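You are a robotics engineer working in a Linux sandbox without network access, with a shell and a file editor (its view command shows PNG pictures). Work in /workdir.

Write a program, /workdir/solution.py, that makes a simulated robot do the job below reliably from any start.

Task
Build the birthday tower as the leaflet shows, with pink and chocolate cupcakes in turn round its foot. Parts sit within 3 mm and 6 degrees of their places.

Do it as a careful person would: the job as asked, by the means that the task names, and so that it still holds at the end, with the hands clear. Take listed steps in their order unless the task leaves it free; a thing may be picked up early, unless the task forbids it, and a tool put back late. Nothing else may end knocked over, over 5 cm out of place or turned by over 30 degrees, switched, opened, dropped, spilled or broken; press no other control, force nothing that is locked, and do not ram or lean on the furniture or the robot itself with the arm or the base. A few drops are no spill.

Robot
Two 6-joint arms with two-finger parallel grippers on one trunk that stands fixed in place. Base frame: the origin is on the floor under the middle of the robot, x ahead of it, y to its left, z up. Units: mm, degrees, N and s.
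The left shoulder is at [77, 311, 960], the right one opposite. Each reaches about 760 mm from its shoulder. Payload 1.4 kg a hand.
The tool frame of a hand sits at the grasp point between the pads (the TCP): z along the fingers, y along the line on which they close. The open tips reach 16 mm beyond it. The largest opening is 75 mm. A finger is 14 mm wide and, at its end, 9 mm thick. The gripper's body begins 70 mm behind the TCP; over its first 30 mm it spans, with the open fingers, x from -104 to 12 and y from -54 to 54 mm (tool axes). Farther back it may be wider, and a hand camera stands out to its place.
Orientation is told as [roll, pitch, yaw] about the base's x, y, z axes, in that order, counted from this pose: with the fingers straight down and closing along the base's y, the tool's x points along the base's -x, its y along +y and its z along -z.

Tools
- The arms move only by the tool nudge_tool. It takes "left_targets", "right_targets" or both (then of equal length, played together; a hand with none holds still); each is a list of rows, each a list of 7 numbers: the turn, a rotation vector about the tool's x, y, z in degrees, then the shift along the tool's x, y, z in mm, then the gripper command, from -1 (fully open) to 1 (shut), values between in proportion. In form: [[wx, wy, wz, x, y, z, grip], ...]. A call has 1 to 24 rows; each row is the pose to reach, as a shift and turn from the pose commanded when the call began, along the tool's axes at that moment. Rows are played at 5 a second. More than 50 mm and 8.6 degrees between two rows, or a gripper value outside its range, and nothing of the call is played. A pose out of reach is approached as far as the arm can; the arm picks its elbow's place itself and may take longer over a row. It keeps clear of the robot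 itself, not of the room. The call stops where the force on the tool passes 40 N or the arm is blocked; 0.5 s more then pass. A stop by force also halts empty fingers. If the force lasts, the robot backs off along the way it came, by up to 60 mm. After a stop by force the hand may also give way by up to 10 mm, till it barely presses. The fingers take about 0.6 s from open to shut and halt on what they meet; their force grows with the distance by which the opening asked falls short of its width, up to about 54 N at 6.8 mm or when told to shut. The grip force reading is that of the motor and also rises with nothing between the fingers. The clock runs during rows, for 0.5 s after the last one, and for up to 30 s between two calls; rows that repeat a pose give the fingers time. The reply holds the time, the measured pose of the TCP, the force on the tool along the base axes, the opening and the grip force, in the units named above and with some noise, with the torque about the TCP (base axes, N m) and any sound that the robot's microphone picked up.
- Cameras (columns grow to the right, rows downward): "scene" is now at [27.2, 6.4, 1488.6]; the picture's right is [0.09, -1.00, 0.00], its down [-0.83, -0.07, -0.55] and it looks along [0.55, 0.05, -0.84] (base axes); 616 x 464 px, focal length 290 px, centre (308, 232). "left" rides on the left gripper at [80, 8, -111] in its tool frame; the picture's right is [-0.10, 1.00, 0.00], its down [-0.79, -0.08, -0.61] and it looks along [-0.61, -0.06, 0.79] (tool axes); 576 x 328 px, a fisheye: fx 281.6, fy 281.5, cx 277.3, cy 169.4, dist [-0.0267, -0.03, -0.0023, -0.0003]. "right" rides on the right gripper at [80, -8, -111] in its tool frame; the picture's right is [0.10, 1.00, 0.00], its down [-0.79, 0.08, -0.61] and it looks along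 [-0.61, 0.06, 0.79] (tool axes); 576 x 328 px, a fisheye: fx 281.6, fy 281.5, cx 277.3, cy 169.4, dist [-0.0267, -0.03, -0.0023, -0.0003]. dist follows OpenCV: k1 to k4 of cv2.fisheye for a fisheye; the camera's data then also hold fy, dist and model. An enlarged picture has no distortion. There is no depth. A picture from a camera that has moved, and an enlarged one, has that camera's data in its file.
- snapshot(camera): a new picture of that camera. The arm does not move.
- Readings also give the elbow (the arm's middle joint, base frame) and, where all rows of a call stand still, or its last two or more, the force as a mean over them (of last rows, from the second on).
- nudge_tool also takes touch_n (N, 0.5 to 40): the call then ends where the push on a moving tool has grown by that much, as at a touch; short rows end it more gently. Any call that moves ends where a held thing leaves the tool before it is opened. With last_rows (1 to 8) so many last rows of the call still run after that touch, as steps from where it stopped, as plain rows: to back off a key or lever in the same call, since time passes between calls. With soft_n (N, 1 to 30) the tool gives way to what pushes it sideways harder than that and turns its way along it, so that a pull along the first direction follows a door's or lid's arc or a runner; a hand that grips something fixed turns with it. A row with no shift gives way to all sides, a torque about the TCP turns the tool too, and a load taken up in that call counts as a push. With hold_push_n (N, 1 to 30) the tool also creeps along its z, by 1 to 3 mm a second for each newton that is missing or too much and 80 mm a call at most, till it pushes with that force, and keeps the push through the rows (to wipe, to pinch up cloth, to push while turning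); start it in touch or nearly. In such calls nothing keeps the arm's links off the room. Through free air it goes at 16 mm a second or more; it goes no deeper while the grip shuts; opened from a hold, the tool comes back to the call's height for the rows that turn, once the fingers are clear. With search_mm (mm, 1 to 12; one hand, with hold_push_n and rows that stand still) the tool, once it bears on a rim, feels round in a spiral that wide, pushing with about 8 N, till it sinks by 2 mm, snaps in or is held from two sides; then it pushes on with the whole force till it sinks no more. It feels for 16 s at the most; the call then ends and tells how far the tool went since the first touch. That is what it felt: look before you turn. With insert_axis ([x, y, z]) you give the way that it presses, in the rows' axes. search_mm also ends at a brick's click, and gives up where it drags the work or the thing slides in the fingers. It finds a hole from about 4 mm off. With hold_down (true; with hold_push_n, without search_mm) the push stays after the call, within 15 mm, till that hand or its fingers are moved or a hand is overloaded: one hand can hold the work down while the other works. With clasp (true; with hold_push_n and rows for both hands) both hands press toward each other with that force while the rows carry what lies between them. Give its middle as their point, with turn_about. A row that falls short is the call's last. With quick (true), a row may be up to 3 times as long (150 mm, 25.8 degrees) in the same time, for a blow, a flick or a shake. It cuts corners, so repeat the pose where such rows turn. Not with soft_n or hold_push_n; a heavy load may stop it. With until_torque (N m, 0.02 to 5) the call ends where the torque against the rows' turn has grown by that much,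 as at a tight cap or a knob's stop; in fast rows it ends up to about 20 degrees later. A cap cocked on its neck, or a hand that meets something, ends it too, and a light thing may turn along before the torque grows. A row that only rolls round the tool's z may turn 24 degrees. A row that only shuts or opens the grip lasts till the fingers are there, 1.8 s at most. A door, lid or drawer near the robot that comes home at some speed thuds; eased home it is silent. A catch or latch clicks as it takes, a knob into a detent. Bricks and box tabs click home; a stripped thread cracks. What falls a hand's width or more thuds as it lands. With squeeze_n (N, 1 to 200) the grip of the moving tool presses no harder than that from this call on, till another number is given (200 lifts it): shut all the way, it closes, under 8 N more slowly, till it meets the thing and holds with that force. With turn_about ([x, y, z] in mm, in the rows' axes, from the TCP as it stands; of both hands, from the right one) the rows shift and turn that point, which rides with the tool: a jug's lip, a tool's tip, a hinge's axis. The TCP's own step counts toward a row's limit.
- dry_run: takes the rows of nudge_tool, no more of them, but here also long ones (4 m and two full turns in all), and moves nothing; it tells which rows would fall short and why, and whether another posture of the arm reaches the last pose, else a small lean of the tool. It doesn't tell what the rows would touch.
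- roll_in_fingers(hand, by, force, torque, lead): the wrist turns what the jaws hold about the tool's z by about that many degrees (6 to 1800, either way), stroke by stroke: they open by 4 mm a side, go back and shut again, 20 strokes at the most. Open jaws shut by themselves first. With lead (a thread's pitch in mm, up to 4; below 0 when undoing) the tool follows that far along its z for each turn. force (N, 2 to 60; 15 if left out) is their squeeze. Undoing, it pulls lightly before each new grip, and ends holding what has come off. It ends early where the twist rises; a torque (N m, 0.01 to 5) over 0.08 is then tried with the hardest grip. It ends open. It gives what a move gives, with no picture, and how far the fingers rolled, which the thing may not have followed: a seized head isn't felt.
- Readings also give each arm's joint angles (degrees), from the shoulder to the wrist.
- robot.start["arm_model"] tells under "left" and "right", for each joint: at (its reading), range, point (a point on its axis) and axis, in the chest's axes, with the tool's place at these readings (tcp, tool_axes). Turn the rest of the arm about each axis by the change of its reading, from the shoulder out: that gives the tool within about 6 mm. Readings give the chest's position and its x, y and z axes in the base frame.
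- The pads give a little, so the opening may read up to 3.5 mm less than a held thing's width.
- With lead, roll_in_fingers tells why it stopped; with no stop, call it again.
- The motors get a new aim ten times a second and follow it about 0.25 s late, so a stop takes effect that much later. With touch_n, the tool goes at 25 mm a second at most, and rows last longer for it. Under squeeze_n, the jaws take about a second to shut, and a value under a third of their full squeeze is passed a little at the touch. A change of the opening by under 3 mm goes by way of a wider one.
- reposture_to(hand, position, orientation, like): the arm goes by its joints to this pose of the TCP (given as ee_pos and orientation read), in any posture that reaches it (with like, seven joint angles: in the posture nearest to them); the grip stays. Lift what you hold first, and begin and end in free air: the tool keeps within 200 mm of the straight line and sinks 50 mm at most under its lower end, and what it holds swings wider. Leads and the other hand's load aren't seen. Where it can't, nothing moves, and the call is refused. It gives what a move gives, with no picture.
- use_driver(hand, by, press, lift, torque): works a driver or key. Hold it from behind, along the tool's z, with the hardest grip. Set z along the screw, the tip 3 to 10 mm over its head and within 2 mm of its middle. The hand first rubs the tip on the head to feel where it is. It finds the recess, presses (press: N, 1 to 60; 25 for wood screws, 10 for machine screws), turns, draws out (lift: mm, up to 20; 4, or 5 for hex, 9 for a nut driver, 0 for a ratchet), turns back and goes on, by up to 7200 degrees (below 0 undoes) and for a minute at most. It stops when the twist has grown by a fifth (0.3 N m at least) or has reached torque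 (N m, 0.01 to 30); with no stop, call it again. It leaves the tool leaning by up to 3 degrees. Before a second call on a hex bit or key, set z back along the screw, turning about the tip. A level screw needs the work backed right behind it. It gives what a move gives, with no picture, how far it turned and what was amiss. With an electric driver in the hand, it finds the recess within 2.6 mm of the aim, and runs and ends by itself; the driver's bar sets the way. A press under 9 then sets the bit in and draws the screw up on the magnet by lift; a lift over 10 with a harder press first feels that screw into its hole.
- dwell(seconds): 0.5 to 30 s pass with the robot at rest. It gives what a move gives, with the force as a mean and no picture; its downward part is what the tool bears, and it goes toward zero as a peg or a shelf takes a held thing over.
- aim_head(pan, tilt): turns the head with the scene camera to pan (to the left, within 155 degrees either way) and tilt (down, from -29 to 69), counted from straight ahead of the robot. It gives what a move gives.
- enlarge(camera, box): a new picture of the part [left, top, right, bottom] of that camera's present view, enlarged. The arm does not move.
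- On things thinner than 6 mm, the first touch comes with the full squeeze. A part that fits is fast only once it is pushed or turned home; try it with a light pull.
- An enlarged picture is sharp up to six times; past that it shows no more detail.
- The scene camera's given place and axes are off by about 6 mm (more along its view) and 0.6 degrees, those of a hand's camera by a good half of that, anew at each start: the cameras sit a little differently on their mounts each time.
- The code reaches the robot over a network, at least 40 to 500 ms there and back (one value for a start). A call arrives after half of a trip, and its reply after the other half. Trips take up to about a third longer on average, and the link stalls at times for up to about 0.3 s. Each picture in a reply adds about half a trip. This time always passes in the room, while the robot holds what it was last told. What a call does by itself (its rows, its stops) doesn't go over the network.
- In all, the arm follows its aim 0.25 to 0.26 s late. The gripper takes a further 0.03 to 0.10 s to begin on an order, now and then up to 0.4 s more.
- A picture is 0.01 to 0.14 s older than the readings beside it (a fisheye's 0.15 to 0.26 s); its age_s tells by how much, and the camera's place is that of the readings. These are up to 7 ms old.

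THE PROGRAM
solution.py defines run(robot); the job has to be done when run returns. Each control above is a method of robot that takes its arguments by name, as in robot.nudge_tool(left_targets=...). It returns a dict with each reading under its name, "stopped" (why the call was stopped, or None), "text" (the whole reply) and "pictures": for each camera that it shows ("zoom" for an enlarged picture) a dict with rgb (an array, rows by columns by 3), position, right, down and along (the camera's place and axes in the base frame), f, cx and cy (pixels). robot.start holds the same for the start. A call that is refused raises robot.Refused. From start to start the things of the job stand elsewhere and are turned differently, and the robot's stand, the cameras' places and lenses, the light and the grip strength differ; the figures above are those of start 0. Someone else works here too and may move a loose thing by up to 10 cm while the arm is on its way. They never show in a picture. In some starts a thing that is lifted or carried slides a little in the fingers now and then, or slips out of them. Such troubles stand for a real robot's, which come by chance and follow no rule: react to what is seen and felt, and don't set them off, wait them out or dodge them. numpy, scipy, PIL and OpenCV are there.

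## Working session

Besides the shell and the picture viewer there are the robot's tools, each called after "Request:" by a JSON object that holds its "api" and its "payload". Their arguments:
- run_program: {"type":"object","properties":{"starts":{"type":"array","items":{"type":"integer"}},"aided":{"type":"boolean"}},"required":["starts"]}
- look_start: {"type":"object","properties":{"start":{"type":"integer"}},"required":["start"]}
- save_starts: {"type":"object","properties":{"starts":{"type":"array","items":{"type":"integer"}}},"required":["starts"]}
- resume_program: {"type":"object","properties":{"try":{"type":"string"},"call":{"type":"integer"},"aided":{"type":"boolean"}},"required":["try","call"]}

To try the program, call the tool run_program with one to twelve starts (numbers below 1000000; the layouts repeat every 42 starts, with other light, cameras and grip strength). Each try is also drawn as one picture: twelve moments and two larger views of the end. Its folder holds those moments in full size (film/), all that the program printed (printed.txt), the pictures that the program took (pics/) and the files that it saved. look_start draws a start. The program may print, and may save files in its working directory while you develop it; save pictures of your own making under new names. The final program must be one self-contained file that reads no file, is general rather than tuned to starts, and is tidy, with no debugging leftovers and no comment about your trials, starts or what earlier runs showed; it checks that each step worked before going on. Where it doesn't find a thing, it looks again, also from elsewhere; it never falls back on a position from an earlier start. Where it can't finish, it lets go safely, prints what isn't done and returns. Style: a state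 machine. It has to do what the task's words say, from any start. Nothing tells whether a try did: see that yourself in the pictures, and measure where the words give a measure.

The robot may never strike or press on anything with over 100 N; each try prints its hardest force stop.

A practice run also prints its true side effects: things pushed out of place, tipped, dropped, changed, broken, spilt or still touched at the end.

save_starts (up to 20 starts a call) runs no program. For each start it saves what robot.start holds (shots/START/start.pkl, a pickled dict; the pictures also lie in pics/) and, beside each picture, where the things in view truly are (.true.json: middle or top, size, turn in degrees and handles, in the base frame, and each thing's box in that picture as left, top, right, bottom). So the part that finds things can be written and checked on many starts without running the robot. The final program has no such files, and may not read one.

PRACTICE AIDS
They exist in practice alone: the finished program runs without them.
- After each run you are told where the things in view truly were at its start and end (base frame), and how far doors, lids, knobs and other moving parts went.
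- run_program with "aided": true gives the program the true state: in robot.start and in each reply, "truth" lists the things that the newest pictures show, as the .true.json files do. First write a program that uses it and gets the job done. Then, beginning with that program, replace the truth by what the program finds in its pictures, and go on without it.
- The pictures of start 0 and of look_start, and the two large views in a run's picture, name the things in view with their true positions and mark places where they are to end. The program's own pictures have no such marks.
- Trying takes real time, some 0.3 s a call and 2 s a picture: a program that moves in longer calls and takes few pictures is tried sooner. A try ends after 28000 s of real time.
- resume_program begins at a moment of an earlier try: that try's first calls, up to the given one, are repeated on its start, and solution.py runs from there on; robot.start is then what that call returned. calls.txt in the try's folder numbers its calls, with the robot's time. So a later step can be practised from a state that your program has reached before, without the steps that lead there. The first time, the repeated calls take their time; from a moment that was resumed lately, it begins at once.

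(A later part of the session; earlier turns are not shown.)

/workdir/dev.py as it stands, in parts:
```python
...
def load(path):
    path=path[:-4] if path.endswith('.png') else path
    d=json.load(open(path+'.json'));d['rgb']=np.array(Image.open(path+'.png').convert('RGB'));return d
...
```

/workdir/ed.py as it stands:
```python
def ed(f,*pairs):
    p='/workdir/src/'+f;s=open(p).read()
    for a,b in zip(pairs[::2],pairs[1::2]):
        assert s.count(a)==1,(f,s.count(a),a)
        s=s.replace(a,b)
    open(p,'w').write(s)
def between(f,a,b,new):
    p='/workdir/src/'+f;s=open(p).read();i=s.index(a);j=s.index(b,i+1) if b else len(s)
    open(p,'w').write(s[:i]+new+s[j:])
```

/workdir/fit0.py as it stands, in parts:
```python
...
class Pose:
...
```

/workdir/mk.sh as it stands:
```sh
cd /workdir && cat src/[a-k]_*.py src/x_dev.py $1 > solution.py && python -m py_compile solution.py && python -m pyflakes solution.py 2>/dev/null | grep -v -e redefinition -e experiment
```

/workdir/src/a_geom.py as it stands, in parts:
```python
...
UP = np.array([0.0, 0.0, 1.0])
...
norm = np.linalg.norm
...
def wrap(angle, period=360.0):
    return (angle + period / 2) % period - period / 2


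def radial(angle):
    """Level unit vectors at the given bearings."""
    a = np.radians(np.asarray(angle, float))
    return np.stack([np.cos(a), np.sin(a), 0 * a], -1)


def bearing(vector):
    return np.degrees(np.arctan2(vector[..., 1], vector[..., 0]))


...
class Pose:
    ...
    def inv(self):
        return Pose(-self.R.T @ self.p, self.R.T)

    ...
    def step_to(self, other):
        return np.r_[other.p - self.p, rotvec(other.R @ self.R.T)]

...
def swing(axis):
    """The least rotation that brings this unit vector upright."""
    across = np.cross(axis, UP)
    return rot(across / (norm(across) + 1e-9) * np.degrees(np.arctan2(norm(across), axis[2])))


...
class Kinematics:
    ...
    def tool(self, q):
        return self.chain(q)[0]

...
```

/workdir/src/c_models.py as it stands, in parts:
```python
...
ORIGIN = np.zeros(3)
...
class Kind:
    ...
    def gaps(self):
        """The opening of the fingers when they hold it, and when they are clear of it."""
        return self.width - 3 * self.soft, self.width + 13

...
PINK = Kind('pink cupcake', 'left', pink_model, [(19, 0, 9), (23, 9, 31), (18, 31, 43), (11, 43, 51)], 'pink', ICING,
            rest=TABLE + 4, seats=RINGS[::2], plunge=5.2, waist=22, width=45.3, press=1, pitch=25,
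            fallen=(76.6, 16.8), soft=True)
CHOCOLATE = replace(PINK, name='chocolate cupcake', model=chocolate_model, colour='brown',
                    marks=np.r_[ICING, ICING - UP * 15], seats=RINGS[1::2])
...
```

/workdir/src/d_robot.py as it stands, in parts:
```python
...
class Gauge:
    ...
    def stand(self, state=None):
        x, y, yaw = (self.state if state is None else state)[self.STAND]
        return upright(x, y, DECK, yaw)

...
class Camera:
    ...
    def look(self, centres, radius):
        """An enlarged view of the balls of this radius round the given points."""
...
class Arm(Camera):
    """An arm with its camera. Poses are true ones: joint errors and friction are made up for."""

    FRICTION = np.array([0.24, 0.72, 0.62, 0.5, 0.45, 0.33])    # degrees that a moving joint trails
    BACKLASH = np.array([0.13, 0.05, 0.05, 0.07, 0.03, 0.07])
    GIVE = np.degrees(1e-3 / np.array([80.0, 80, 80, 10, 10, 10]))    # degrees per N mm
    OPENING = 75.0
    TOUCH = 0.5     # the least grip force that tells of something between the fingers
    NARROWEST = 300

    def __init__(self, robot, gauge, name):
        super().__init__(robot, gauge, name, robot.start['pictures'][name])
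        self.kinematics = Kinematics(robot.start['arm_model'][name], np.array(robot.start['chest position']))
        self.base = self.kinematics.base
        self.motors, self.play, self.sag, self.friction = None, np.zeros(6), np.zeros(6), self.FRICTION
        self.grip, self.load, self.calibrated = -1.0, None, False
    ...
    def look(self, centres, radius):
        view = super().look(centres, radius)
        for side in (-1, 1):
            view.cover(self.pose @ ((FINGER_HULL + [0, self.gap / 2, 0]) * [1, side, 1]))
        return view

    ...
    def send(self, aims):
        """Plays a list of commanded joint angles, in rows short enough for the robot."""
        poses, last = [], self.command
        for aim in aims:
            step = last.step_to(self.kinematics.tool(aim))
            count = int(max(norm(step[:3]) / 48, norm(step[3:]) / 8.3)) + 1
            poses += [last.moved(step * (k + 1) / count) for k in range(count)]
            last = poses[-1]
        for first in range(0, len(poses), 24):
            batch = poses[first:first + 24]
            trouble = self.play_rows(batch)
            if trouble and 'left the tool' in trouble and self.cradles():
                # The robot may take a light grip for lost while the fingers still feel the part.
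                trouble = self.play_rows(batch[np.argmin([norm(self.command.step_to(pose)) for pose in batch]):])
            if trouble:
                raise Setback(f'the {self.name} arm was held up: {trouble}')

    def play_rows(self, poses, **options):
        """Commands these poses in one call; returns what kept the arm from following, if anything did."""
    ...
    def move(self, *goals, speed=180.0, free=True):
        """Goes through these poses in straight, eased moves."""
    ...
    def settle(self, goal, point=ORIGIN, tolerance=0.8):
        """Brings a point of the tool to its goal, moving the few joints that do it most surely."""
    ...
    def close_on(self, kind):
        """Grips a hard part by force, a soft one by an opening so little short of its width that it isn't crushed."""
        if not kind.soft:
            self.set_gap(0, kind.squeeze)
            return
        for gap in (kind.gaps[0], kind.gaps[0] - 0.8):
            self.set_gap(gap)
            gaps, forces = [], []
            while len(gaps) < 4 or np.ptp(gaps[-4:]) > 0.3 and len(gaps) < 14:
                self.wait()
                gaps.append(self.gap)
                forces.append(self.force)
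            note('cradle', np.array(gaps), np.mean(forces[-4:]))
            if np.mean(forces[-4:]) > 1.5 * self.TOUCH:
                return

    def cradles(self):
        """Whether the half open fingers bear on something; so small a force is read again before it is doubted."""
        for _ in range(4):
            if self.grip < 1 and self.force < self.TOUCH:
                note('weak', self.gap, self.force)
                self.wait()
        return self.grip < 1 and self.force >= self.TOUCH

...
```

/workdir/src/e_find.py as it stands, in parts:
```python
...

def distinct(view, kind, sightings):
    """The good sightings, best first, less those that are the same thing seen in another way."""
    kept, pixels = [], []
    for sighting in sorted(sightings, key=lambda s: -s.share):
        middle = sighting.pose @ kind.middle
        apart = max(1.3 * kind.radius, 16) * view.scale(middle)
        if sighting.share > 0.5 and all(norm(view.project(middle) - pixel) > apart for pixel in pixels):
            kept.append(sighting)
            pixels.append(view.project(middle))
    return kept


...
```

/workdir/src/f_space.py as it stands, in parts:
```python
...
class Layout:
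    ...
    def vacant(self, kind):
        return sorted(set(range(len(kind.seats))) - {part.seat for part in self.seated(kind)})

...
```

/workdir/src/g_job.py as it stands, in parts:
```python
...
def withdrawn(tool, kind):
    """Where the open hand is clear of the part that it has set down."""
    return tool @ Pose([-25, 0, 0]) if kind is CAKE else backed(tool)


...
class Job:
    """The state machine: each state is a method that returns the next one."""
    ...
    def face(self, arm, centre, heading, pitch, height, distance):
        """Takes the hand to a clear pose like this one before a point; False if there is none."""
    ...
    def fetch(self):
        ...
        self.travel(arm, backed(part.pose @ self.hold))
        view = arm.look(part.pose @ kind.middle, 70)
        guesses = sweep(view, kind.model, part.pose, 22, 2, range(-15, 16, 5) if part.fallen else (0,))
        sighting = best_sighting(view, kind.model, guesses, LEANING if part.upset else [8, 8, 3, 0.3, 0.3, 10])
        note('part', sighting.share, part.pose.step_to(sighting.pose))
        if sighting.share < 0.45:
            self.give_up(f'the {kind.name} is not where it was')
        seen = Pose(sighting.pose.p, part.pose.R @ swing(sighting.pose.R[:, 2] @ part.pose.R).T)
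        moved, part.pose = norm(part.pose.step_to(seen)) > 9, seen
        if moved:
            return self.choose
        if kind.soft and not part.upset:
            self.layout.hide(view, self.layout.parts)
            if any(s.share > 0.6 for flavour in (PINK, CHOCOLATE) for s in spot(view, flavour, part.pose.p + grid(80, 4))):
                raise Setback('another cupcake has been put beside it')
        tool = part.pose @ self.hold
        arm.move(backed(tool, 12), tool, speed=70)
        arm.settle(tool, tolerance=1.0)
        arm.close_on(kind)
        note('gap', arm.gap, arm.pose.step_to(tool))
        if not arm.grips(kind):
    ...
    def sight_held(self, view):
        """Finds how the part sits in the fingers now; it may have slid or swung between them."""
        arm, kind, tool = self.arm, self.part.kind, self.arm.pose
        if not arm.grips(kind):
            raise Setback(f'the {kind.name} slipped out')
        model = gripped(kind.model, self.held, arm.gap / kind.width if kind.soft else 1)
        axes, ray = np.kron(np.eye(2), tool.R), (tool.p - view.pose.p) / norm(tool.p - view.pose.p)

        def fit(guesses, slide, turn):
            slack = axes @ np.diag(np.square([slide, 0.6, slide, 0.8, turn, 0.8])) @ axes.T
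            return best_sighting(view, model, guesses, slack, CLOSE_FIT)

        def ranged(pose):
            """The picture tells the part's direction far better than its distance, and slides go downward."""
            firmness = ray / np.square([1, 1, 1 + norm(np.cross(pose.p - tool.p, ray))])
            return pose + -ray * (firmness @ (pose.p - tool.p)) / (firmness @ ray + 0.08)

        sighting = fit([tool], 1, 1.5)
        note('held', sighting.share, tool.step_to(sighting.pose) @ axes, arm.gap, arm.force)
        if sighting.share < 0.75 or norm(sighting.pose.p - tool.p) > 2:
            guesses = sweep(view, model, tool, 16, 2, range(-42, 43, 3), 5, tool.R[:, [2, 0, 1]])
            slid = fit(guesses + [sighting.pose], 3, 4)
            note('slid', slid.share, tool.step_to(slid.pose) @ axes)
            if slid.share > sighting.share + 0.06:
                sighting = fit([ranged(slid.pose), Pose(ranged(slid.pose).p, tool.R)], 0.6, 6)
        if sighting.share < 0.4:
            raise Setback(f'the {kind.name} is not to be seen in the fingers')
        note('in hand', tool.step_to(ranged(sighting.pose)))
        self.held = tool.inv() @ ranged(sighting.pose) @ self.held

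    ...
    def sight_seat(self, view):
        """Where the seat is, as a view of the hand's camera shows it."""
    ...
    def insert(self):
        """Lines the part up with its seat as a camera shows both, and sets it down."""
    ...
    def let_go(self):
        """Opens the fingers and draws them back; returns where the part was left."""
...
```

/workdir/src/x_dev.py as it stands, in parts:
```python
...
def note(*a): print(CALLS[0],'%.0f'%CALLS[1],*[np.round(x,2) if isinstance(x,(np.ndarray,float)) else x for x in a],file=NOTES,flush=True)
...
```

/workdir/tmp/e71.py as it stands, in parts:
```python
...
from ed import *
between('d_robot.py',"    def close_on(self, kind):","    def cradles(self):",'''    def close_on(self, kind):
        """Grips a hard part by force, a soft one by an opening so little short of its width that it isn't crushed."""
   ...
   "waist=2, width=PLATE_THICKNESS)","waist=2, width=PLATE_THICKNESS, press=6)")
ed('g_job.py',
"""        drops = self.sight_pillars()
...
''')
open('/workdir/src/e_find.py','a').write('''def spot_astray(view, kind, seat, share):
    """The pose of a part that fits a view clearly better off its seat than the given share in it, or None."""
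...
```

View /workdir/tmp/o.png

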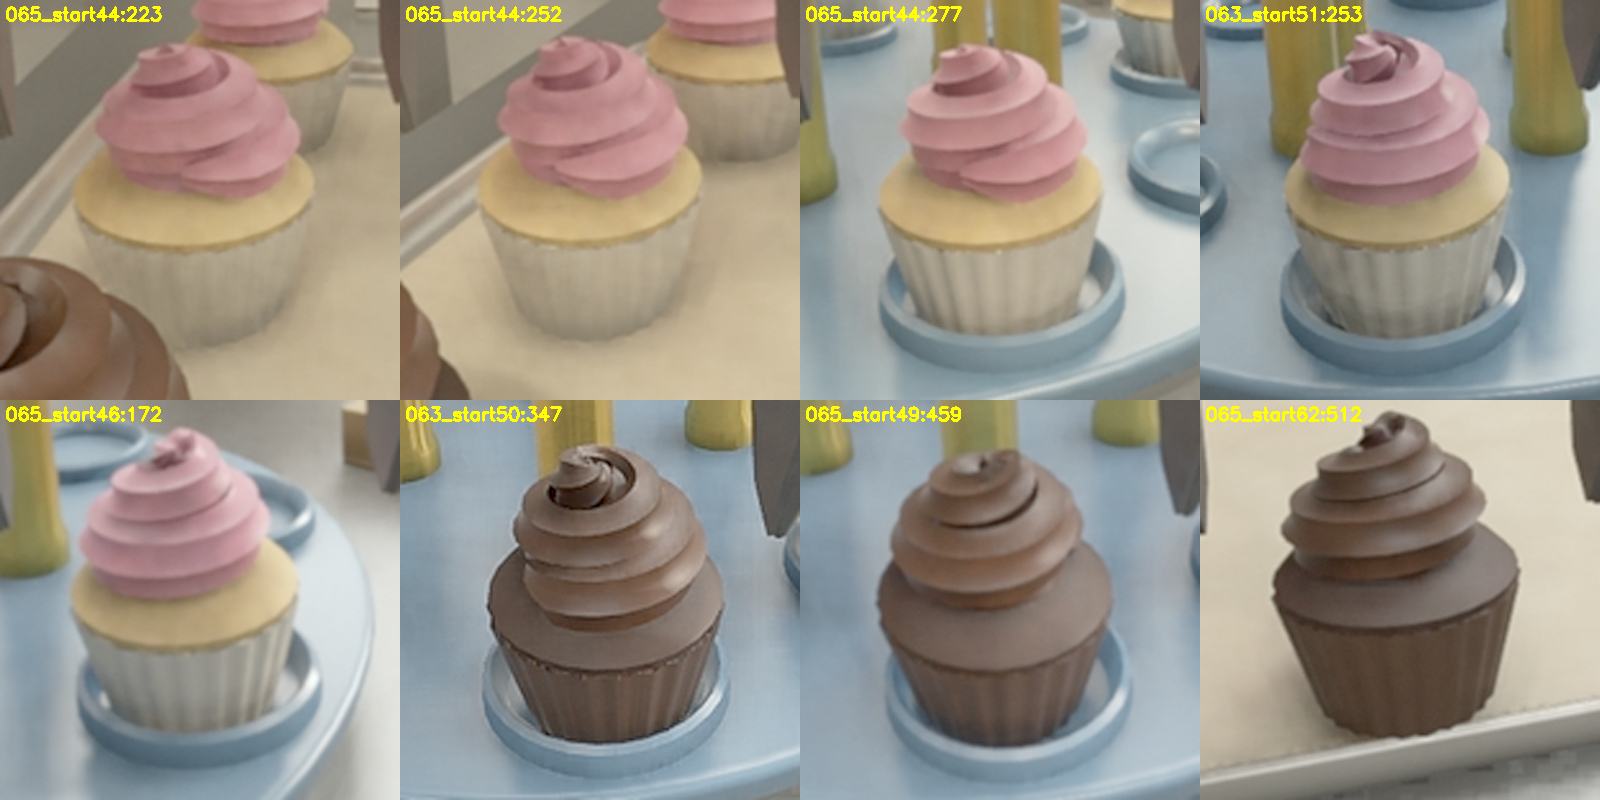

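```bash
cd /workdir; export OMP_NUM_THREADS=1; cat > tmp/h4.py <<'EOF'
import sys;sys.path.insert(0,'/workdir')
from devlib import *
for r in pickle.load(open('tmp/R.pkl','rb')):
    if len(r['ins'])>1:
        h=r['h2'];s=np.cross(UP,h)
        print(r['run'],r['kind'],r['pitch'],'res %.1f'%(r['res']@h),*['| hand fwd %.1f side %.1f z %.1f lean %.1f; ins fwd %.1f z %.1f'%(np.dot(a[:3],h),np.dot(a[:3],s),a[2],np.dot(a[3:],s),np.dot(i,h),i[2]) for a,i in zip(r['hand'],r['ins'])])
EOF
python tmp/h4.py; sed -n 1,94p src/b_view.py
```

```text
051_start59 c 35.0 res -0.7 | hand fwd 0.2 side -0.1 z 1.0 lean 1.4; ins fwd 1.0 z 0.6 | hand fwd 0.2 side -0.0 z -0.5 lean 2.5; ins fwd 0.8 z -0.2
052_start24 c 50.0 res -4.7 | hand fwd 0.1 side -0.8 z 0.2 lean 2.0; ins fwd 6.0 z 5.3 | hand fwd 0.1 side 0.0 z -0.1 lean -7.3; ins fwd -0.8 z 0.8
052_start27 c 40.0 res -2.4 | hand fwd 0.1 side 0.5 z -0.1 lean 5.1; ins fwd 1.5 z 2.7 | hand fwd 0.1 side -0.6 z 1.2 lean -7.7; ins fwd 1.2 z 0.6
063_start24 c 50.0 res -3.4 | hand fwd 0.1 side 0.9 z -0.3 lean 5.9; ins fwd -0.3 z 3.2 | hand fwd 0.0 side -0.4 z 0.9 lean -4.3; ins fwd -0.4 z 0.1
063_start50 c 45.0 res -0.8 | hand fwd 0.1 side 0.6 z 1.9 lean -3.7; ins fwd 1.6 z 2.6 | hand fwd 0.0 side -0.8 z -1.0 lean 12.3; ins fwd -0.6 z 0.1
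063_start51 c 45.0 res -1.9 | hand fwd 0.1 side 0.8 z 0.5 lean 2.5; ins fwd 0.9 z 4.0 | hand fwd 0.1 side -0.8 z 0.3 lean -6.3; ins fwd 0.9 z 0.9
065_start62 p 35.0 res 0.2 | hand fwd 0.1 side -0.4 z 2.2 lean 1.2; ins fwd 0.5 z 2.7 | hand fwd 0.0 side -0.1 z 0.1 lean -0.5; ins fwd 1.8 z 1.4
065_start62 c 25.0 res 0.2 | hand fwd -0.1 side -0.2 z -0.2 lean 0.5; ins fwd -0.0 z 0.6 | hand fwd 0.1 side 0.2 z 1.1 lean 0.8; ins fwd -0.1 z -1.8
# ---------------------------------------------------------------- pictures

def ramp(value, low, high):
    return np.clip((value - low) / (high - low), 0, 1)


def sample(image, pixels):
    flat = pixels.reshape(-1, 2).astype(np.float32)
    grid = np.resize(flat, (len(flat) // 1024 + 1, 1024, 2))
    values = cv2.remap(image, grid, None, cv2.INTER_LINEAR, borderMode=cv2.BORDER_REPLICATE)
    return values.ravel()[:len(flat)].reshape(pixels.shape[:-1])


def camera_pose(picture):
    axes = np.array([picture['right'], picture['down'], picture['along']]).T
    return Pose(picture['position'], Rotation.from_matrix(axes).as_matrix())


def colour_cast(picture):
    """The mean tint of a wide picture, most of which shows grey furniture and floor."""
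    pixels = cv2.blur(picture['rgb'].astype(np.float32), (5, 5))[::4, ::4].reshape(-1, 3)
    pixels = pixels[(pixels.min(1) > 50) & (pixels.max(1) < 240)]
    return np.median(pixels / pixels.mean(1, keepdims=True), 0)


def to_pixels(lens, points):
    flat = points[..., :2] / np.maximum(points[..., 2:], 1)
    if lens.get('model') == 'fisheye':
        reach = norm(flat, axis=-1, keepdims=True) + 1e-9
        angle = np.arctan(reach)
        flat = flat / reach * angle * np.polyval([*lens['dist'][::-1], 1], angle ** 2)
    return flat * lens['f'] + [lens['cx'] - 0.5, lens['cy'] - 0.5]


class View:
    """A picture from a known place, as maps of lightness, of tints and of the things' colours."""

    CONTRAST = {'light': 0.08, 'blue': 0.04, 'yellow': 0.05, 'rosy': 0.025}

    def __init__(self, picture, pose, cast):
        self.lens, self.pose = picture, pose
        image = cv2.GaussianBlur(picture['rgb'].astype(np.float32), (0, 0), 0.8) / cast
        r, g, b = cv2.split(image)
        mean, red = (r + g + b) / 3, (r - g) / (r + g + 20)
        blue, yellow = (b - r) / (b + r + 20), (g - b) / (g + b + 20)
        rosy = (r + b - 2 * g) / (r + b + 2 * g + 40)
        self.tints = {'light': np.log(mean + 12), 'blue': blue, 'yellow': yellow, 'rosy': rosy}
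        self.colours = {
            'any': np.ones_like(mean),
            'cool': ramp(blue, -0.03, 0.02),
            'blue': ramp(blue, 0.06, 0.14),
            'gold': ramp(yellow, 0.25, 0.38),
            'warm': ramp(-blue, 0.06, 0.12),
            'pink': ramp(rosy, 0.035, 0.07) * ramp(red, 0.05, 0.1) * ramp(yellow, 0.03, -0.01),
            'brown': ramp(red, 0.04, 0.09) * ramp(rosy, 0.0, 0.02) * ramp(yellow, -0.02, 0.02)
                     * ramp(yellow, 0.3, 0.2) * ramp(mean, 130, 95),
            'white': ramp(np.hypot(blue, rosy), 0.17, 0.1) * ramp(mean, 70, 110),
            'dark': ramp(mean, 130, 100) * ramp(abs(blue), 0.3, 0.2),
        }
        self.covered = np.zeros_like(mean)

    def project(self, points):
        return to_pixels(self.lens, (points - self.pose.p) @ self.pose.R)

    def cover(self, points):
        """Marks the hull of these points as hiding whatever lies behind it."""
        hull = cv2.convexHull(np.clip(self.project(points), -4000, 4000).astype(np.int32))
        cv2.fillConvexPoly(self.covered, hull, 1.0)

    def shows(self, pixels):
        height, width = self.covered.shape
        inside = (pixels > 3).all(-1) & (pixels < [width - 4, height - 4]).all(-1)
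        return inside & (sample(self.covered, pixels) < 0.5)

    def scale(self, point):
        """Pixels to a millimetre at this point."""
        return self.lens['f'] / max((point - self.pose.p) @ self.pose.R[:, 2], 60)


class Outline:
    """Points on a model's edges as one camera sees them.

    An edge's style is (tint, sign, colour, roughness): going inward the tint rises (+1), falls
    (-1) or does either (0), just inside lies that colour, and it strays by so many millimetres.
    """

    def __init__(self, view, model, pose):
        edges = model(pose.inv() @ view.pose.p)
        self.view = view
        self.points, along, inward = (np.concatenate([e[i] for e in edges]) for i in (1, 2, 3))
        self.styles = list(dict.fromkeys(e[0] for e in edges))
        self.style = np.repeat([self.styles.index(e[0]) for e in edges], [len(e[1]) for e in edges])
        self.stray = np.maximum(np.array([s[3] for s in self.styles])[self.style] * view.scale(pose.p), 0.7)
        self.pixels = view.project(pose @ self.points)
```

```bash
cd /workdir; mkdir -p old/065; cp src/[a-k]_*.py old/065/; cat > tmp/e1.py <<'EOF'
import sys;sys.path.insert(0,'/workdir')
from ed import *
ed('d_robot.py',"    TOUCH = 0.5     # the least","    TOUCH = 0.25    # the least",
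"""            batch = poses[first:first + 24]
            trouble = self.play_rows(batch)
            if trouble and 'left the tool' in trouble and self.cradles():
                # The robot may take a light grip for lost while the fingers still feel the part.
                trouble = self.play_rows(batch[np.argmin([norm(self.command.step_to(pose)) for pose in batch]):])
            if trouble:
""","""            batch = poses[first:first + 24]
            for _ in range(3):
                trouble = self.play_rows(batch)
                # The robot may take a light grip for lost while the fingers still feel the part.
                if not (trouble and 'left the tool' in trouble and self.cradles()):
                    break
                batch = batch[np.argmin([norm(self.command.step_to(pose)) for pose in batch]):]
            if trouble:
""",
"for gap in (kind.gaps[0], kind.gaps[0] - 0.8):","for gap in (kind.gaps[0] + 0.6, kind.gaps[0]):",
"if np.mean(forces[-4:]) > 1.5 * self.TOUCH:","if np.mean(forces[-4:]) > 2 * self.TOUCH:",
"""        for _ in range(4):
            if self.grip < 1 and""","""        for _ in range(6):
            if self.grip < 1 and""")
ed('e_find.py',"def distinct(view, kind, sightings):",'''def ranged(view, pose, prior, doubts):
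    """A fitted pose slid along its line of sight toward a prior place, for a picture tells direction far better
    than distance; the prior's doubts along x, y and z are told as shares of the picture's doubt in distance."""
    ray = (pose.p - view.pose.p) / norm(pose.p - view.pose.p)
    pull = ray / np.square(doubts)
    return pose + ray * (pull @ (prior - pose.p)) / (pull @ ray + 1)


def distinct(view, kind, sightings):''')
ed('g_job.py',"""        def ranged(pose):
            \"\"\"The picture tells the part's direction far better than its distance, and slides go downward.\"\"\"
            firmness = ray / np.square([1, 1, 1 + norm(np.cross(pose.p - tool.p, ray))])
            return pose + -ray * (firmness @ (pose.p - tool.p)) / (firmness @ ray + 0.08)
""","""        def placed(pose):
            \"\"\"Where the part is most likely to be, since slides go downward.\"\"\"
            return ranged(view, pose, tool.p, 0.28 * (1 + UP * norm(np.cross(pose.p - tool.p, ray))))
""","sighting = fit([ranged(slid.pose), Pose(ranged(slid.pose).p, tool.R)], 0.6, 6)","sighting = fit([placed(slid.pose), Pose(placed(slid.pose).p, tool.R)], 0.6, 6)",
"note('in hand', tool.step_to(ranged(sighting.pose)))","note('in hand', tool.step_to(placed(sighting.pose)))",
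"self.held = tool.inv() @ ranged(sighting.pose) @ self.held","self.held = tool.inv() @ placed(sighting.pose) @ self.held",
"""        moved, part.pose = norm(part.pose.step_to(seen)) > 9, seen
        if moved:
            return self.choose
        if kind.soft and not part.upset:
""","""        expected, part.pose = part.pose, seen
        if norm(expected.step_to(seen)) > 9:
            return self.choose
        if kind.soft and not part.upset:
            part.pose = ranged(view, seen + kind.middle, expected @ kind.middle, [0.9, 0.9, 4]) + -kind.middle
""")
EOF
python tmp/e1.py
cat > tmp/xp.py <<'EOF'
OFFS=cycle([(180,5),(0,5),(90,5),(160,4.5),(0,0),(-20,5.5),(200,5.5),(-120,5)])
_insert=Job.insert;_release=Job.release
def insert(self):
    arm,kind=self.arm,self.part.kind
    if not kind.soft:return _insert(self)
    view=arm.look(arm.pose@self.held.p,70);self.sight_held(view);seat=self.sight_seat(view)
    pose=arm.pose@self.held;target=Pose(seat.p,swing(pose.R[:,2])@pose.R)@self.held.inv();a,d=next(OFFS)
    aim,tip=target+d*radial(bearing(target.R[:,2])+a),self.held@ORIGIN
    arm.move(aim+UP*(kind.plunge+3),speed=50);arm.settle(aim+UP*(kind.plunge+2.2),tip,0.7)
    arm.move(aim+UP*(1 if d else -1),speed=22,free=False)
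    note('OFFSET',a,d,self.layout.seat(kind,self.seat).p,arm.pose@tip-target@tip)
    return self.release
def release(self):
    arm,part,kind,layout=self.arm,self.part,self.part.kind,self.layout
    if not kind.soft:return _release(self)
    seat=layout.seat(kind,self.seat);self.let_go()
    part.seat,part.pose=self.seat,self.gauge.stand().inv()@seat;layout.parts.append(part)
    arm.move(withdrawn(arm.pose,kind),speed=50);mid=seat@kind.middle
    arm.look(mid,70);a=CALLS[0];b=c=d=0
    h=bearing(arm.pose.R[:,2]);h2=h-55*np.sign(wrap(h-bearing(seat.p-arm.base)))
    with suppress(Setback):
        if self.face(arm,seat.p,h,45,815,70):arm.look(mid,70);c=CALLS[0]
        if self.face(arm,seat.p,h2,35,830,60):arm.look(mid,70);b=CALLS[0]
    self.scene.look(mid,90);d=CALLS[0]
    note('VIEWS',kind.name[0],self.seat,a,b,c,d)
    return self.choose
Job.insert=insert;Job.release=release
_ch=Job.choose
def choose(self):
    if not self.layout.vacant(CHOCOLATE):
        note('SEATS',*[(k.name[0],i,self.layout.seat(k,i).p[:2].round()) for k in (PINK,CHOCOLATE) for i in range(4)]);return None
    return _ch(self)
Job.choose=choose
EOF
sh mk.sh tmp/xp.py; cat src/f_space.py | sed -n 1,140p
```

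```text
# ---------------------------------------------------------------- room to move

# The hand as balls (x, y, z, radius) in the tool's frame; a finger's y is counted from its pad.
FINGER_BALLS = np.array([[x, r, z, r] for x, z, r in [
    (4.5, 13.5, 3), (-1, 13.5, 3), (4, 6, 3.7), (-6, 6, 3.5), (3, -2, 4.3), (-6, -2, 4.3), (-16, -2, 3.5),
    (1, -12, 6), (-12, -12, 6), (-25, -14, 5), (-1, -24, 8.5), (-18, -26, 8.5), (-36, -28, 7), (-5, -40, 12.5),
    (-30, -42, 12.5), (-55, -48, 12.5), (-5, -56, 12.5), (-30, -56, 12.5), (-78, -50, 12.5), (-26, -14, 3),
    (-36, -24, 3), (-46, -34, 4), (-57, -38, 4), (-68, -39, 4), (-79, -40, 4)]])
BODY_BALLS = np.array([[x, y, -74, 12] for x in (-92, -69, -46, -23, 0) for y in (-28, 0, 28)] + [
    [-44, 0, -104, 29], [-44, 0, -132, 29], [-44, 0, -166, 33], [-88, 0, -98, 18],
    [88, 0, -122, 23], [58, 0, -120, 12], [30, 0, -120, 12]], float)


def hand_balls(gaps):
    """The hand with its fingers at one opening or at several."""
    finger = np.concatenate([FINGER_BALLS + [0, gap / 2, 0, 0] for gap in np.atleast_1d(gaps)])
    return np.r_[finger, finger * [1, -1, 1, 1], BODY_BALLS]


def block(centre, radius, bottom, top, half=(0, 0), yaw=0.0):
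    """An upright obstacle: a rectangle of the given half sides, widened all round by `radius`."""
    return [*centre[:2], *radial(yaw)[:2], *half, radius, bottom, top]


ROBOT_BODY = [block([-40, 0], 0, 0, 858, (200, 700)), block([60, 300], 62, 0, 1040), block([60, -300], 62, 0, 1040)]
FAR = 45.0      # distances beyond this don't matter


def clearance(balls, blocks):
    """The least distance from each set of balls to any block."""
    X, Y, Z, size = balls.reshape(-1, 4).T.copy()
    least, bottoms = np.full(len(X), FAR), Z - size - FAR
    for x, y, c, s, length, width, radius, bottom, top in blocks:
        near = np.flatnonzero((bottoms < top) & (abs(Y - y) < size + (FAR + length + width + radius)))
        dx, dy, z = X[near] - x, Y[near] - y, Z[near]
        aside = np.hypot(np.maximum(abs(c * dx + s * dy) - length, 0),
                         np.maximum(abs(c * dy - s * dx) - width, 0)) - radius
        above = np.maximum(z - top, bottom - z)
        apart = np.hypot(np.maximum(aside, 0), np.maximum(above, 0)) + np.minimum(np.maximum(aside, above), 0)
        least[near] = np.minimum(least[near], apart - size[near])
    return least.reshape(balls.shape[:-1]).min(-1)


def assess(arm, p, R, balls, blocks):
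    """For arrays of tool poses: the millimetres to the nearest obstacle and the degrees to a limit."""
    joints, room = arm.solve(p, R)
    centres = np.concatenate([p[..., None, :] + balls[:, :3] @ R.swapaxes(-1, -2),
                              arm.kinematics.wrist_points(joints, p, R)], -2)
    radii = np.broadcast_to(np.r_[balls[:, 3], 38, 40][:, None], (*centres.shape[:-1], 1))
    balls = np.concatenate([centres, radii], -1)
    return np.minimum(clearance(balls, blocks), clearance(balls[..., :-2, :], ROBOT_BODY)), room


def merit(arm, stations, gaps, blocks):
    """How comfortable the worst pose in each row of stations is; below zero it won't do."""
    p, R = np.array([[s.p for s in row] for row in stations]), np.array([[s.R for s in row] for row in stations])
    worth = arm.solve(p, R)[1].min(1) - 3
    reached = worth > 0
    clear = assess(arm, p[reached], R[reached], hand_balls(gaps), blocks)[0].min(1)
    worth[reached] = np.minimum(worth[reached], clear - 2)
    return np.minimum(worth, 8)


def hiddenness(eyes, points, blocks):
    """For each eye, the share of the points that something hides from it."""
    lines = points[:, None] + (eyes[:, None, None] - points[:, None]) * np.linspace(0.1, 0.8, 12)[:, None]
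    return (clearance(np.concatenate([lines, np.full((*lines.shape[:-1], 1), 5.0)], -1), blocks) < 0).mean(1)


def forearm_gap(arm, tool, eye, point):
    """How near the forearm comes to a line of sight with the tool at this pose."""
    offsets = np.linspace(*arm.kinematics.chain(arm.kinematics.joints(tool))[1][2:4], 8) - eye
    return norm(np.cross(offsets, point - eye), axis=1).min() / norm(point - eye)


def hide_arm(view, arm):
    """Marks what an arm hides in a view from the head."""
    corners, points = np.array(list(product((-0.85, 0.85), repeat=3))), arm.kinematics.chain(arm.joints())[1]
    for link in (points[2:4], points[3:]):
        view.cover(np.concatenate([point + 45 * corners for point in link]))
    for *centre, radius in hand_balls(arm.gap):
        view.cover(arm.pose @ (centre + radius * corners))


def route(arm, goal, balls, blocks):
    """The shortest clear way to a pose, by way of up to two raised or drawn-in poses, and its margin."""
    start = arm.pose
    ends = np.array([start.p, goal.p])
    slack = assess(arm, ends, np.array([start.R, goal.R]), balls, blocks)[0] - 1.5
    least_room = min(3, arm.solve(start.p, start.R)[1] - 1)

    @cache
    def is_clear(first, second, margin):
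        p, R = between(first, second, np.linspace(0, 1, int(norm(second.p - first.p) / 12) + 6))
        needed = np.minimum((slack + max(margin - 8, 0) / 48 * norm(p[:, None] - ends, axis=2)).min(1), margin)
        joints, room = arm.solve(p, R)
        return (room.min() > least_room and abs(np.diff(joints, axis=0)).max() < 45
                and (assess(arm, p, R, balls, blocks)[0] > needed).all())

    def vias(pose):
        inward = radial(bearing(arm.base - pose.p))
        return [pose + (UP * rise + inward * pull) for rise in (0, 30, 60, 100, 150, 200) for pull in (0, 50, 110)]

    def length(way):
        return sum(norm(b.p - a.p) for a, b in zip(way, way[1:]))

    def by_joints(way):
        joints = np.linspace(*(arm.solve(pose.p, pose.R)[0] for pose in way[1:3]), 6)[1:-1]
        return [*way[:2], *(arm.shoulder() @ arm.kinematics.tool(q) for q in joints), *way[2:]]

    ways = sorted(([start, a, b, goal] for a, b in product(vias(start), vias(goal))), key=length)
    for margin, shape in ((20, list), (10, list), (10, by_joints), (4, list), (4, by_joints), (1.5, list)):
        for way in ways:
            if is_clear(*way[:2], margin) and is_clear(*way[2:], margin):
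                way = shape(way)
                if all(is_clear(*leg, margin) for leg in zip(way[1:-2], way[2:])):
                    return way[1:], margin
    arm.shunned.append(goal)
    raise Setback(f'the {arm.name} arm finds no clear way')


# ---------------------------------------------------------------- what stands on the table

@dataclass(eq=False)
class Part:
    kind: Kind
    pose: Pose              # in the base frame while it is loose, in the stand's once it is seated
    seat: int = None
    upset: bool = False     # it has come down somewhere by accident

    @property
    def fallen(self):
        return self.pose.tilt > 45

    def balls(self, held):
        """Balls that fill it, in the frame of the tool that holds it."""
        balls = []
        for radius, bottom, top in self.kind.bodies:
            size = min(radius, max((top - bottom) / 2, 4))
            ring = (radius - size) * radial(np.arange(0, 360, 360 if radius == size else 20))
```

Request:
{"api": "run_program", "payload": {"starts": [65,66,67,68]}}

```text
start 65: the program ran to its end; ended at 791 s after 459 calls; force stops 0; side effects: none; picture: runs/067_start65/film.png
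truly, at the start (base frame, mm): blue tower stand middle [417.0, -33.0, 759.0], turned -89.0 degrees; pink cupcake middle [309.0, 299.0, 769.0], turned 1.0 degrees; chocolate cupcake middle [311.0, 195.0, 769.0], turned -125.0 degrees; pink cupcake middle [387.0, 223.0, 769.0], turned 95.0 degrees; chocolate cupcake middle [385.0, 301.0, 769.0], turned 142.0 degrees; pink cupcake middle [461.0, 303.0, 769.0], turned -171.0 degrees; chocolate cupcake middle [463.0, 225.0, 769.0], turned -124.0 degrees; pink cupcake middle [537.0, 304.0, 769.0], turned -77.0 degrees; chocolate cupcake middle [539.0, 226.0, 769.0], turned -30.0 degrees; gold pillar middle [377.0, -264.0, 809.0], turned -84.0 degrees; striped candle middle [327.0, -268.0, 786.0], turned -84.0 degrees; gold pillar middle [381.0, -311.0, 809.0], turned -84.0 degrees; striped candle middle [331.0, -316.0, 786.0], turned -84.0 degrees; gold pillar middle [386.0, -359.0, 809.0], turned -84.0 degrees; striped candle middle [336.0, -364.0, 786.0], turned -84.0 degrees; gold pillar middle [390.0, -407.0, 809.0], turned -84.0 degrees
truly, at the end (base frame, mm): blue tower stand middle [432.0, -15.0, 759.0], turned -43.0 degrees; pink cupcake middle [364.0, -84.0, 787.0], turned -54.0 degrees; chocolate cupcake middle [530.0, -12.0, 787.0], turned 76.0 degrees; pink cupcake middle [362.0, 54.0, 787.0], turned 120.0 degrees; chocolate cupcake middle [435.0, -111.0, 787.0], turned -127.0 degrees; pink cupcake middle [502.0, -82.0, 790.0], turned -10.0 degrees; chocolate cupcake middle [333.0, -18.0, 787.0], turned -118.0 degrees; pink cupcake middle [499.0, 55.0, 790.0], turned 39.0 degrees; chocolate cupcake middle [427.0, 84.0, 791.0], turned -102.0 degrees; gold pillar middle [430.0, 31.0, 809.0], turned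 52.0 degrees; striped candle middle [327.0, -268.0, 786.0], turned -84.0 degrees; gold pillar middle [477.0, -13.0, 809.0], turned 50.0 degrees; striped candle middle [331.0, -316.0, 786.0], turned -84.0 degrees; gold pillar middle [386.0, -16.0, 809.0], turned 58.0 degrees; striped candle middle [336.0, -364.0, 786.0], turned -84.0 degrees; gold pillar middle [433.0, -60.0, 809.0], turned 18.0 degrees
Not done: 1 of 1 (cake) not in place.
Not done: 4 of 4 (candle) not in place.

start 66: the program ran to its end; ended at 842 s after 515 calls; force stops 0; side effects: none; picture: runs/067_start66/film.png
truly, at the start (base frame, mm): blue tower stand middle [605.0, -77.0, 759.0], turned -87.0 degrees; pink cupcake middle [492.0, 250.0, 769.0], turned -10.0 degrees; chocolate cupcake middle [479.0, 173.0, 769.0], turned 37.0 degrees; pink cupcake middle [553.0, 160.0, 769.0], turned 84.0 degrees; chocolate cupcake middle [567.0, 236.0, 769.0], turned 131.0 degrees; pink cupcake middle [642.0, 223.0, 769.0], turned 178.0 degrees; chocolate cupcake middle [628.0, 146.0, 769.0], turned -135.0 degrees; pink cupcake middle [717.0, 209.0, 769.0], turned -88.0 degrees; chocolate cupcake middle [718.0, 131.0, 769.0], turned 21.0 degrees; gold pillar middle [504.0, -311.0, 809.0], turned -100.0 degrees; striped candle middle [455.0, -303.0, 786.0], turned -100.0 degrees; gold pillar middle [496.0, -359.0, 809.0], turned -100.0 degrees; striped candle middle [447.0, -350.0, 786.0], turned -100.0 degrees; gold pillar middle [488.0, -406.0, 809.0], turned -100.0 degrees; striped candle middle [438.0, -397.0, 786.0], turned -100.0 degrees; gold pillar middle [480.0, -453.0, 809.0], turned -100.0 degrees
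truly, at the end (base frame, mm): blue tower stand middle [509.0, -78.0, 759.0], turned -7.0 degrees; pink cupcake middle [496.0, -175.0, 790.0], turned 22.0 degrees; chocolate cupcake middle [587.0, -19.0, 787.0], turned -93.0 degrees; pink cupcake middle [414.0, -65.0, 787.0], turned 158.0 degrees; chocolate cupcake middle [568.0, -153.0, 791.0], turned -97.0 degrees; pink cupcake middle [607.0, -92.0, 787.0], turned 22.0 degrees; chocolate cupcake middle [431.0, -140.0, 791.0], turned -80.0 degrees; pink cupcake middle [523.0, 18.0, 787.0], turned 106.0 degrees; chocolate cupcake middle [447.0, -1.0, 790.0], turned -3.0 degrees; gold pillar middle [537.0, -113.0, 809.0], turned -2.0 degrees; striped candle middle [454.0, -301.0, 786.0], turned -99.0 degrees; gold pillar middle [474.0, -106.0, 809.0], turned -32.0 degrees; striped candle middle [446.0, -349.0, 786.0], turned -99.0 degrees; gold pillar middle [545.0, -50.0, 809.0], turned -43.0 degrees; striped candle middle [439.0, -396.0, 786.0], turned -99.0 degrees; gold pillar middle [482.0, -42.0, 809.0], turned -25.0 degrees
Not done: 1 of 1 (cake) not in place.
Not done: 4 of 4 (candle) not in place.

start 67: the program ran to its end; ended at 774 s after 450 calls; force stops 0; side effects: none; picture: runs/067_start67/film.png
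truly, at the start (base frame, mm): blue tower stand middle [523.0, 106.0, 759.0], turned -96.0 degrees; pink cupcake middle [376.0, 442.0, 769.0], turned 5.0 degrees; chocolate cupcake middle [365.0, 361.0, 769.0], turned 28.0 degrees; pink cupcake middle [458.0, 371.0, 769.0], turned 99.0 degrees; chocolate cupcake middle [452.0, 448.0, 769.0], turned 146.0 degrees; pink cupcake middle [528.0, 455.0, 769.0], turned -167.0 degrees; chocolate cupcake middle [551.0, 379.0, 769.0], turned -121.0 degrees; pink cupcake middle [599.0, 481.0, 769.0], turned 140.0 degrees; chocolate cupcake middle [630.0, 361.0, 769.0], turned -25.0 degrees; gold pillar middle [404.0, -97.0, 809.0], turned -93.0 degrees; striped candle middle [354.0, -95.0, 786.0], turned -93.0 degrees; gold pillar middle [401.0, -145.0, 809.0], turned -93.0 degrees; striped candle middle [351.0, -143.0, 786.0], turned -93.0 degrees; gold pillar middle [399.0, -193.0, 809.0], turned -93.0 degrees; striped candle middle [349.0, -191.0, 786.0], turned -93.0 degrees; gold pillar middle [397.0, -241.0, 809.0], turned -93.0 degrees
truly, at the end (base frame, mm): blue tower stand middle [452.0, 92.0, 759.0], turned -113.0 degrees; pink cupcake middle [360.0, 132.0, 791.0], turned -53.0 degrees; chocolate cupcake middle [490.0, 0.0, 787.0], turned 128.0 degrees; pink cupcake middle [489.0, 181.0, 787.0], turned -84.0 degrees; chocolate cupcake middle [541.0, 128.0, 791.0], turned -29.0 degrees; pink cupcake middle [543.0, 55.0, 787.0], turned 87.0 degrees; chocolate cupcake middle [414.0, 186.0, 791.0], turned 170.0 degrees; pink cupcake middle [414.0, 1.0, 790.0], turned -137.0 degrees; chocolate cupcake middle [361.0, 53.0, 787.0], turned -16.0 degrees; gold pillar middle [410.0, 75.0, 809.0], turned -101.0 degrees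; striped candle middle [353.0, -95.0, 786.0], turned -93.0 degrees; gold pillar middle [469.0, 50.0, 809.0], turned -119.0 degrees; striped candle middle [351.0, -143.0, 786.0], turned -93.0 degrees; gold pillar middle [435.0, 134.0, 809.0], turned -113.0 degrees; striped candle middle [349.0, -191.0, 786.0], turned -93.0 degrees; gold pillar middle [494.0, 109.0, 809.0], turned -92.0 degrees
Setback: the chocolate cupcake is not where it was.
Not done: 1 of 1 (cake) not in place.
Not done: 4 of 4 (candle) not in place.

start 68: the program ran to its end; ended at 847 s after 432 calls; force stops 0; side effects: none; picture: runs/067_start68/film.png
truly, at the start (base frame, mm): blue tower stand middle [366.0, -90.0, 759.0], turned 9.0 degrees; pink cupcake middle [326.0, 211.0, 769.0], turned 3.0 degrees; chocolate cupcake middle [331.0, 133.0, 769.0], turned 50.0 degrees; pink cupcake middle [407.0, 137.0, 769.0], turned 97.0 degrees; chocolate cupcake middle [400.0, 240.0, 769.0], turned 71.0 degrees; pink cupcake middle [478.0, 220.0, 769.0], turned -169.0 degrees; chocolate cupcake middle [483.0, 142.0, 769.0], turned -122.0 degrees; pink cupcake middle [573.0, 240.0, 769.0], turned 164.0 degrees; chocolate cupcake middle [559.0, 146.0, 769.0], turned -28.0 degrees; gold pillar middle [351.0, -342.0, 809.0], turned -86.0 degrees; striped candle middle [301.0, -345.0, 786.0], turned -86.0 degrees; gold pillar middle [354.0, -390.0, 809.0], turned -86.0 degrees; striped candle middle [304.0, -393.0, 786.0], turned -86.0 degrees; gold pillar middle [357.0, -438.0, 809.0], turned -86.0 degrees; striped candle middle [307.0, -441.0, 786.0], turned -86.0 degrees; gold pillar middle [360.0, -486.0, 809.0], turned -86.0 degrees
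truly, at the end (base frame, mm): blue tower stand middle [465.0, -55.0, 759.0], turned -38.0 degrees; pink cupcake middle [524.0, 24.0, 787.0], turned 10.0 degrees; chocolate cupcake middle [479.0, -152.0, 787.0], turned 171.0 degrees; pink cupcake middle [386.0, 5.0, 787.0], turned -24.0 degrees; chocolate cupcake middle [562.0, -41.0, 787.0], turned -89.0 degrees; pink cupcake middle [542.0, -115.0, 787.0], turned -27.0 degrees; chocolate cupcake middle [452.0, 44.0, 790.0], turned 175.0 degrees; pink cupcake middle [405.0, -132.0, 790.0], turned -125.0 degrees; chocolate cupcake middle [368.0, -69.0, 787.0], turned 2.0 degrees; gold pillar middle [511.0, -49.0, 809.0], turned -48.0 degrees; striped candle middle [301.0, -345.0, 786.0], turned -86.0 degrees; gold pillar middle [472.0, -99.0, 809.0], turned -42.0 degrees; striped candle middle [304.0, -393.0, 786.0], turned -86.0 degrees; gold pillar middle [459.0, -10.0, 809.0], turned -38.0 degrees; striped candle middle [307.0, -441.0, 786.0], turned -86.0 degrees; gold pillar middle [421.0, -60.0, 809.0], turned -78.0 degrees
Not done: 1 of 1 (cake) not in place.
Not done: 4 of 4 (candle) not in place.
```

```bash
cd /workdir; ls; ls src tmp | head -100; wc -l src/*.py
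```

```text
__pycache__
dev.py
devlib.py
ed.py
fit0.py
fitm.py
geo.py
mk.sh
mont.py
old
pics
runs
shots
solution.py
src
start0
t1.py
t2.py
t3.py
tmp
src:
a_geom.py
b_view.py
base0.py
c_models.py
d_robot.py
e_find.py
f_space.py
g_job.py
x_cal.py
x_dev.py
x_exp1.py
x_exp2.py
x_fric.py
x_poll.py
x_skip.py
x_sq.py
x_t.py

tmp:
R.pkl
V10.pkl
a.png
a.txt
a1.py
a2.py
a3.py
a4.py
a5.py
b.png
b.txt
c.png
c.py
c1.py
c2.py
c3.py
c4.py
c5.py
cal1.pkl
cal17.pkl
cal2.pkl
e1.py
e2.py
e70.py
e71.py
far.py
gp.py
h1.py
h2.py
h3.py
h4.py
hd.py
hd2.py
held.py
held2.py
heldcases.pkl
ins.py
j6.py
job0.pkl
job11.pkl
job12.pkl
job15.pkl
job17.pkl
job18.pkl
job2.pkl
job4.pkl
job5.pkl
job6.pkl
job8.pkl
job9.pkl
lay.pkl
m.png
mv.py
o.png
o1.png
p1.py
p2.py
p3.py
pose0.pkl
pose11.pkl
pose12.pkl
pose15.pkl
pose17.pkl
pose18.pkl
pose2.pkl
pose4.pkl
pose5.pkl
pose6.pkl
pose8.pkl
pose9.pkl
q1.py
q2.py
q3.py
q4.py
se.py
seg.py
sq.py
st.py
t.py
v1.py
   172 src/a_geom.py
   184 src/b_view.py
    74 src/base0.py
   252 src/c_models.py
   307 src/d_robot.py
    91 src/e_find.py
   286 src/f_space.py
   710 src/g_job.py
    18 src/x_cal.py
    94 src/x_dev.py
    60 src/x_exp1.py
    14 src/x_exp2.py
    42 src/x_fric.py
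    25 src/x_poll.py
     6 src/x_skip.py
    39 src/x_sq.py
    16 src/x_t.py
  2390 total
```

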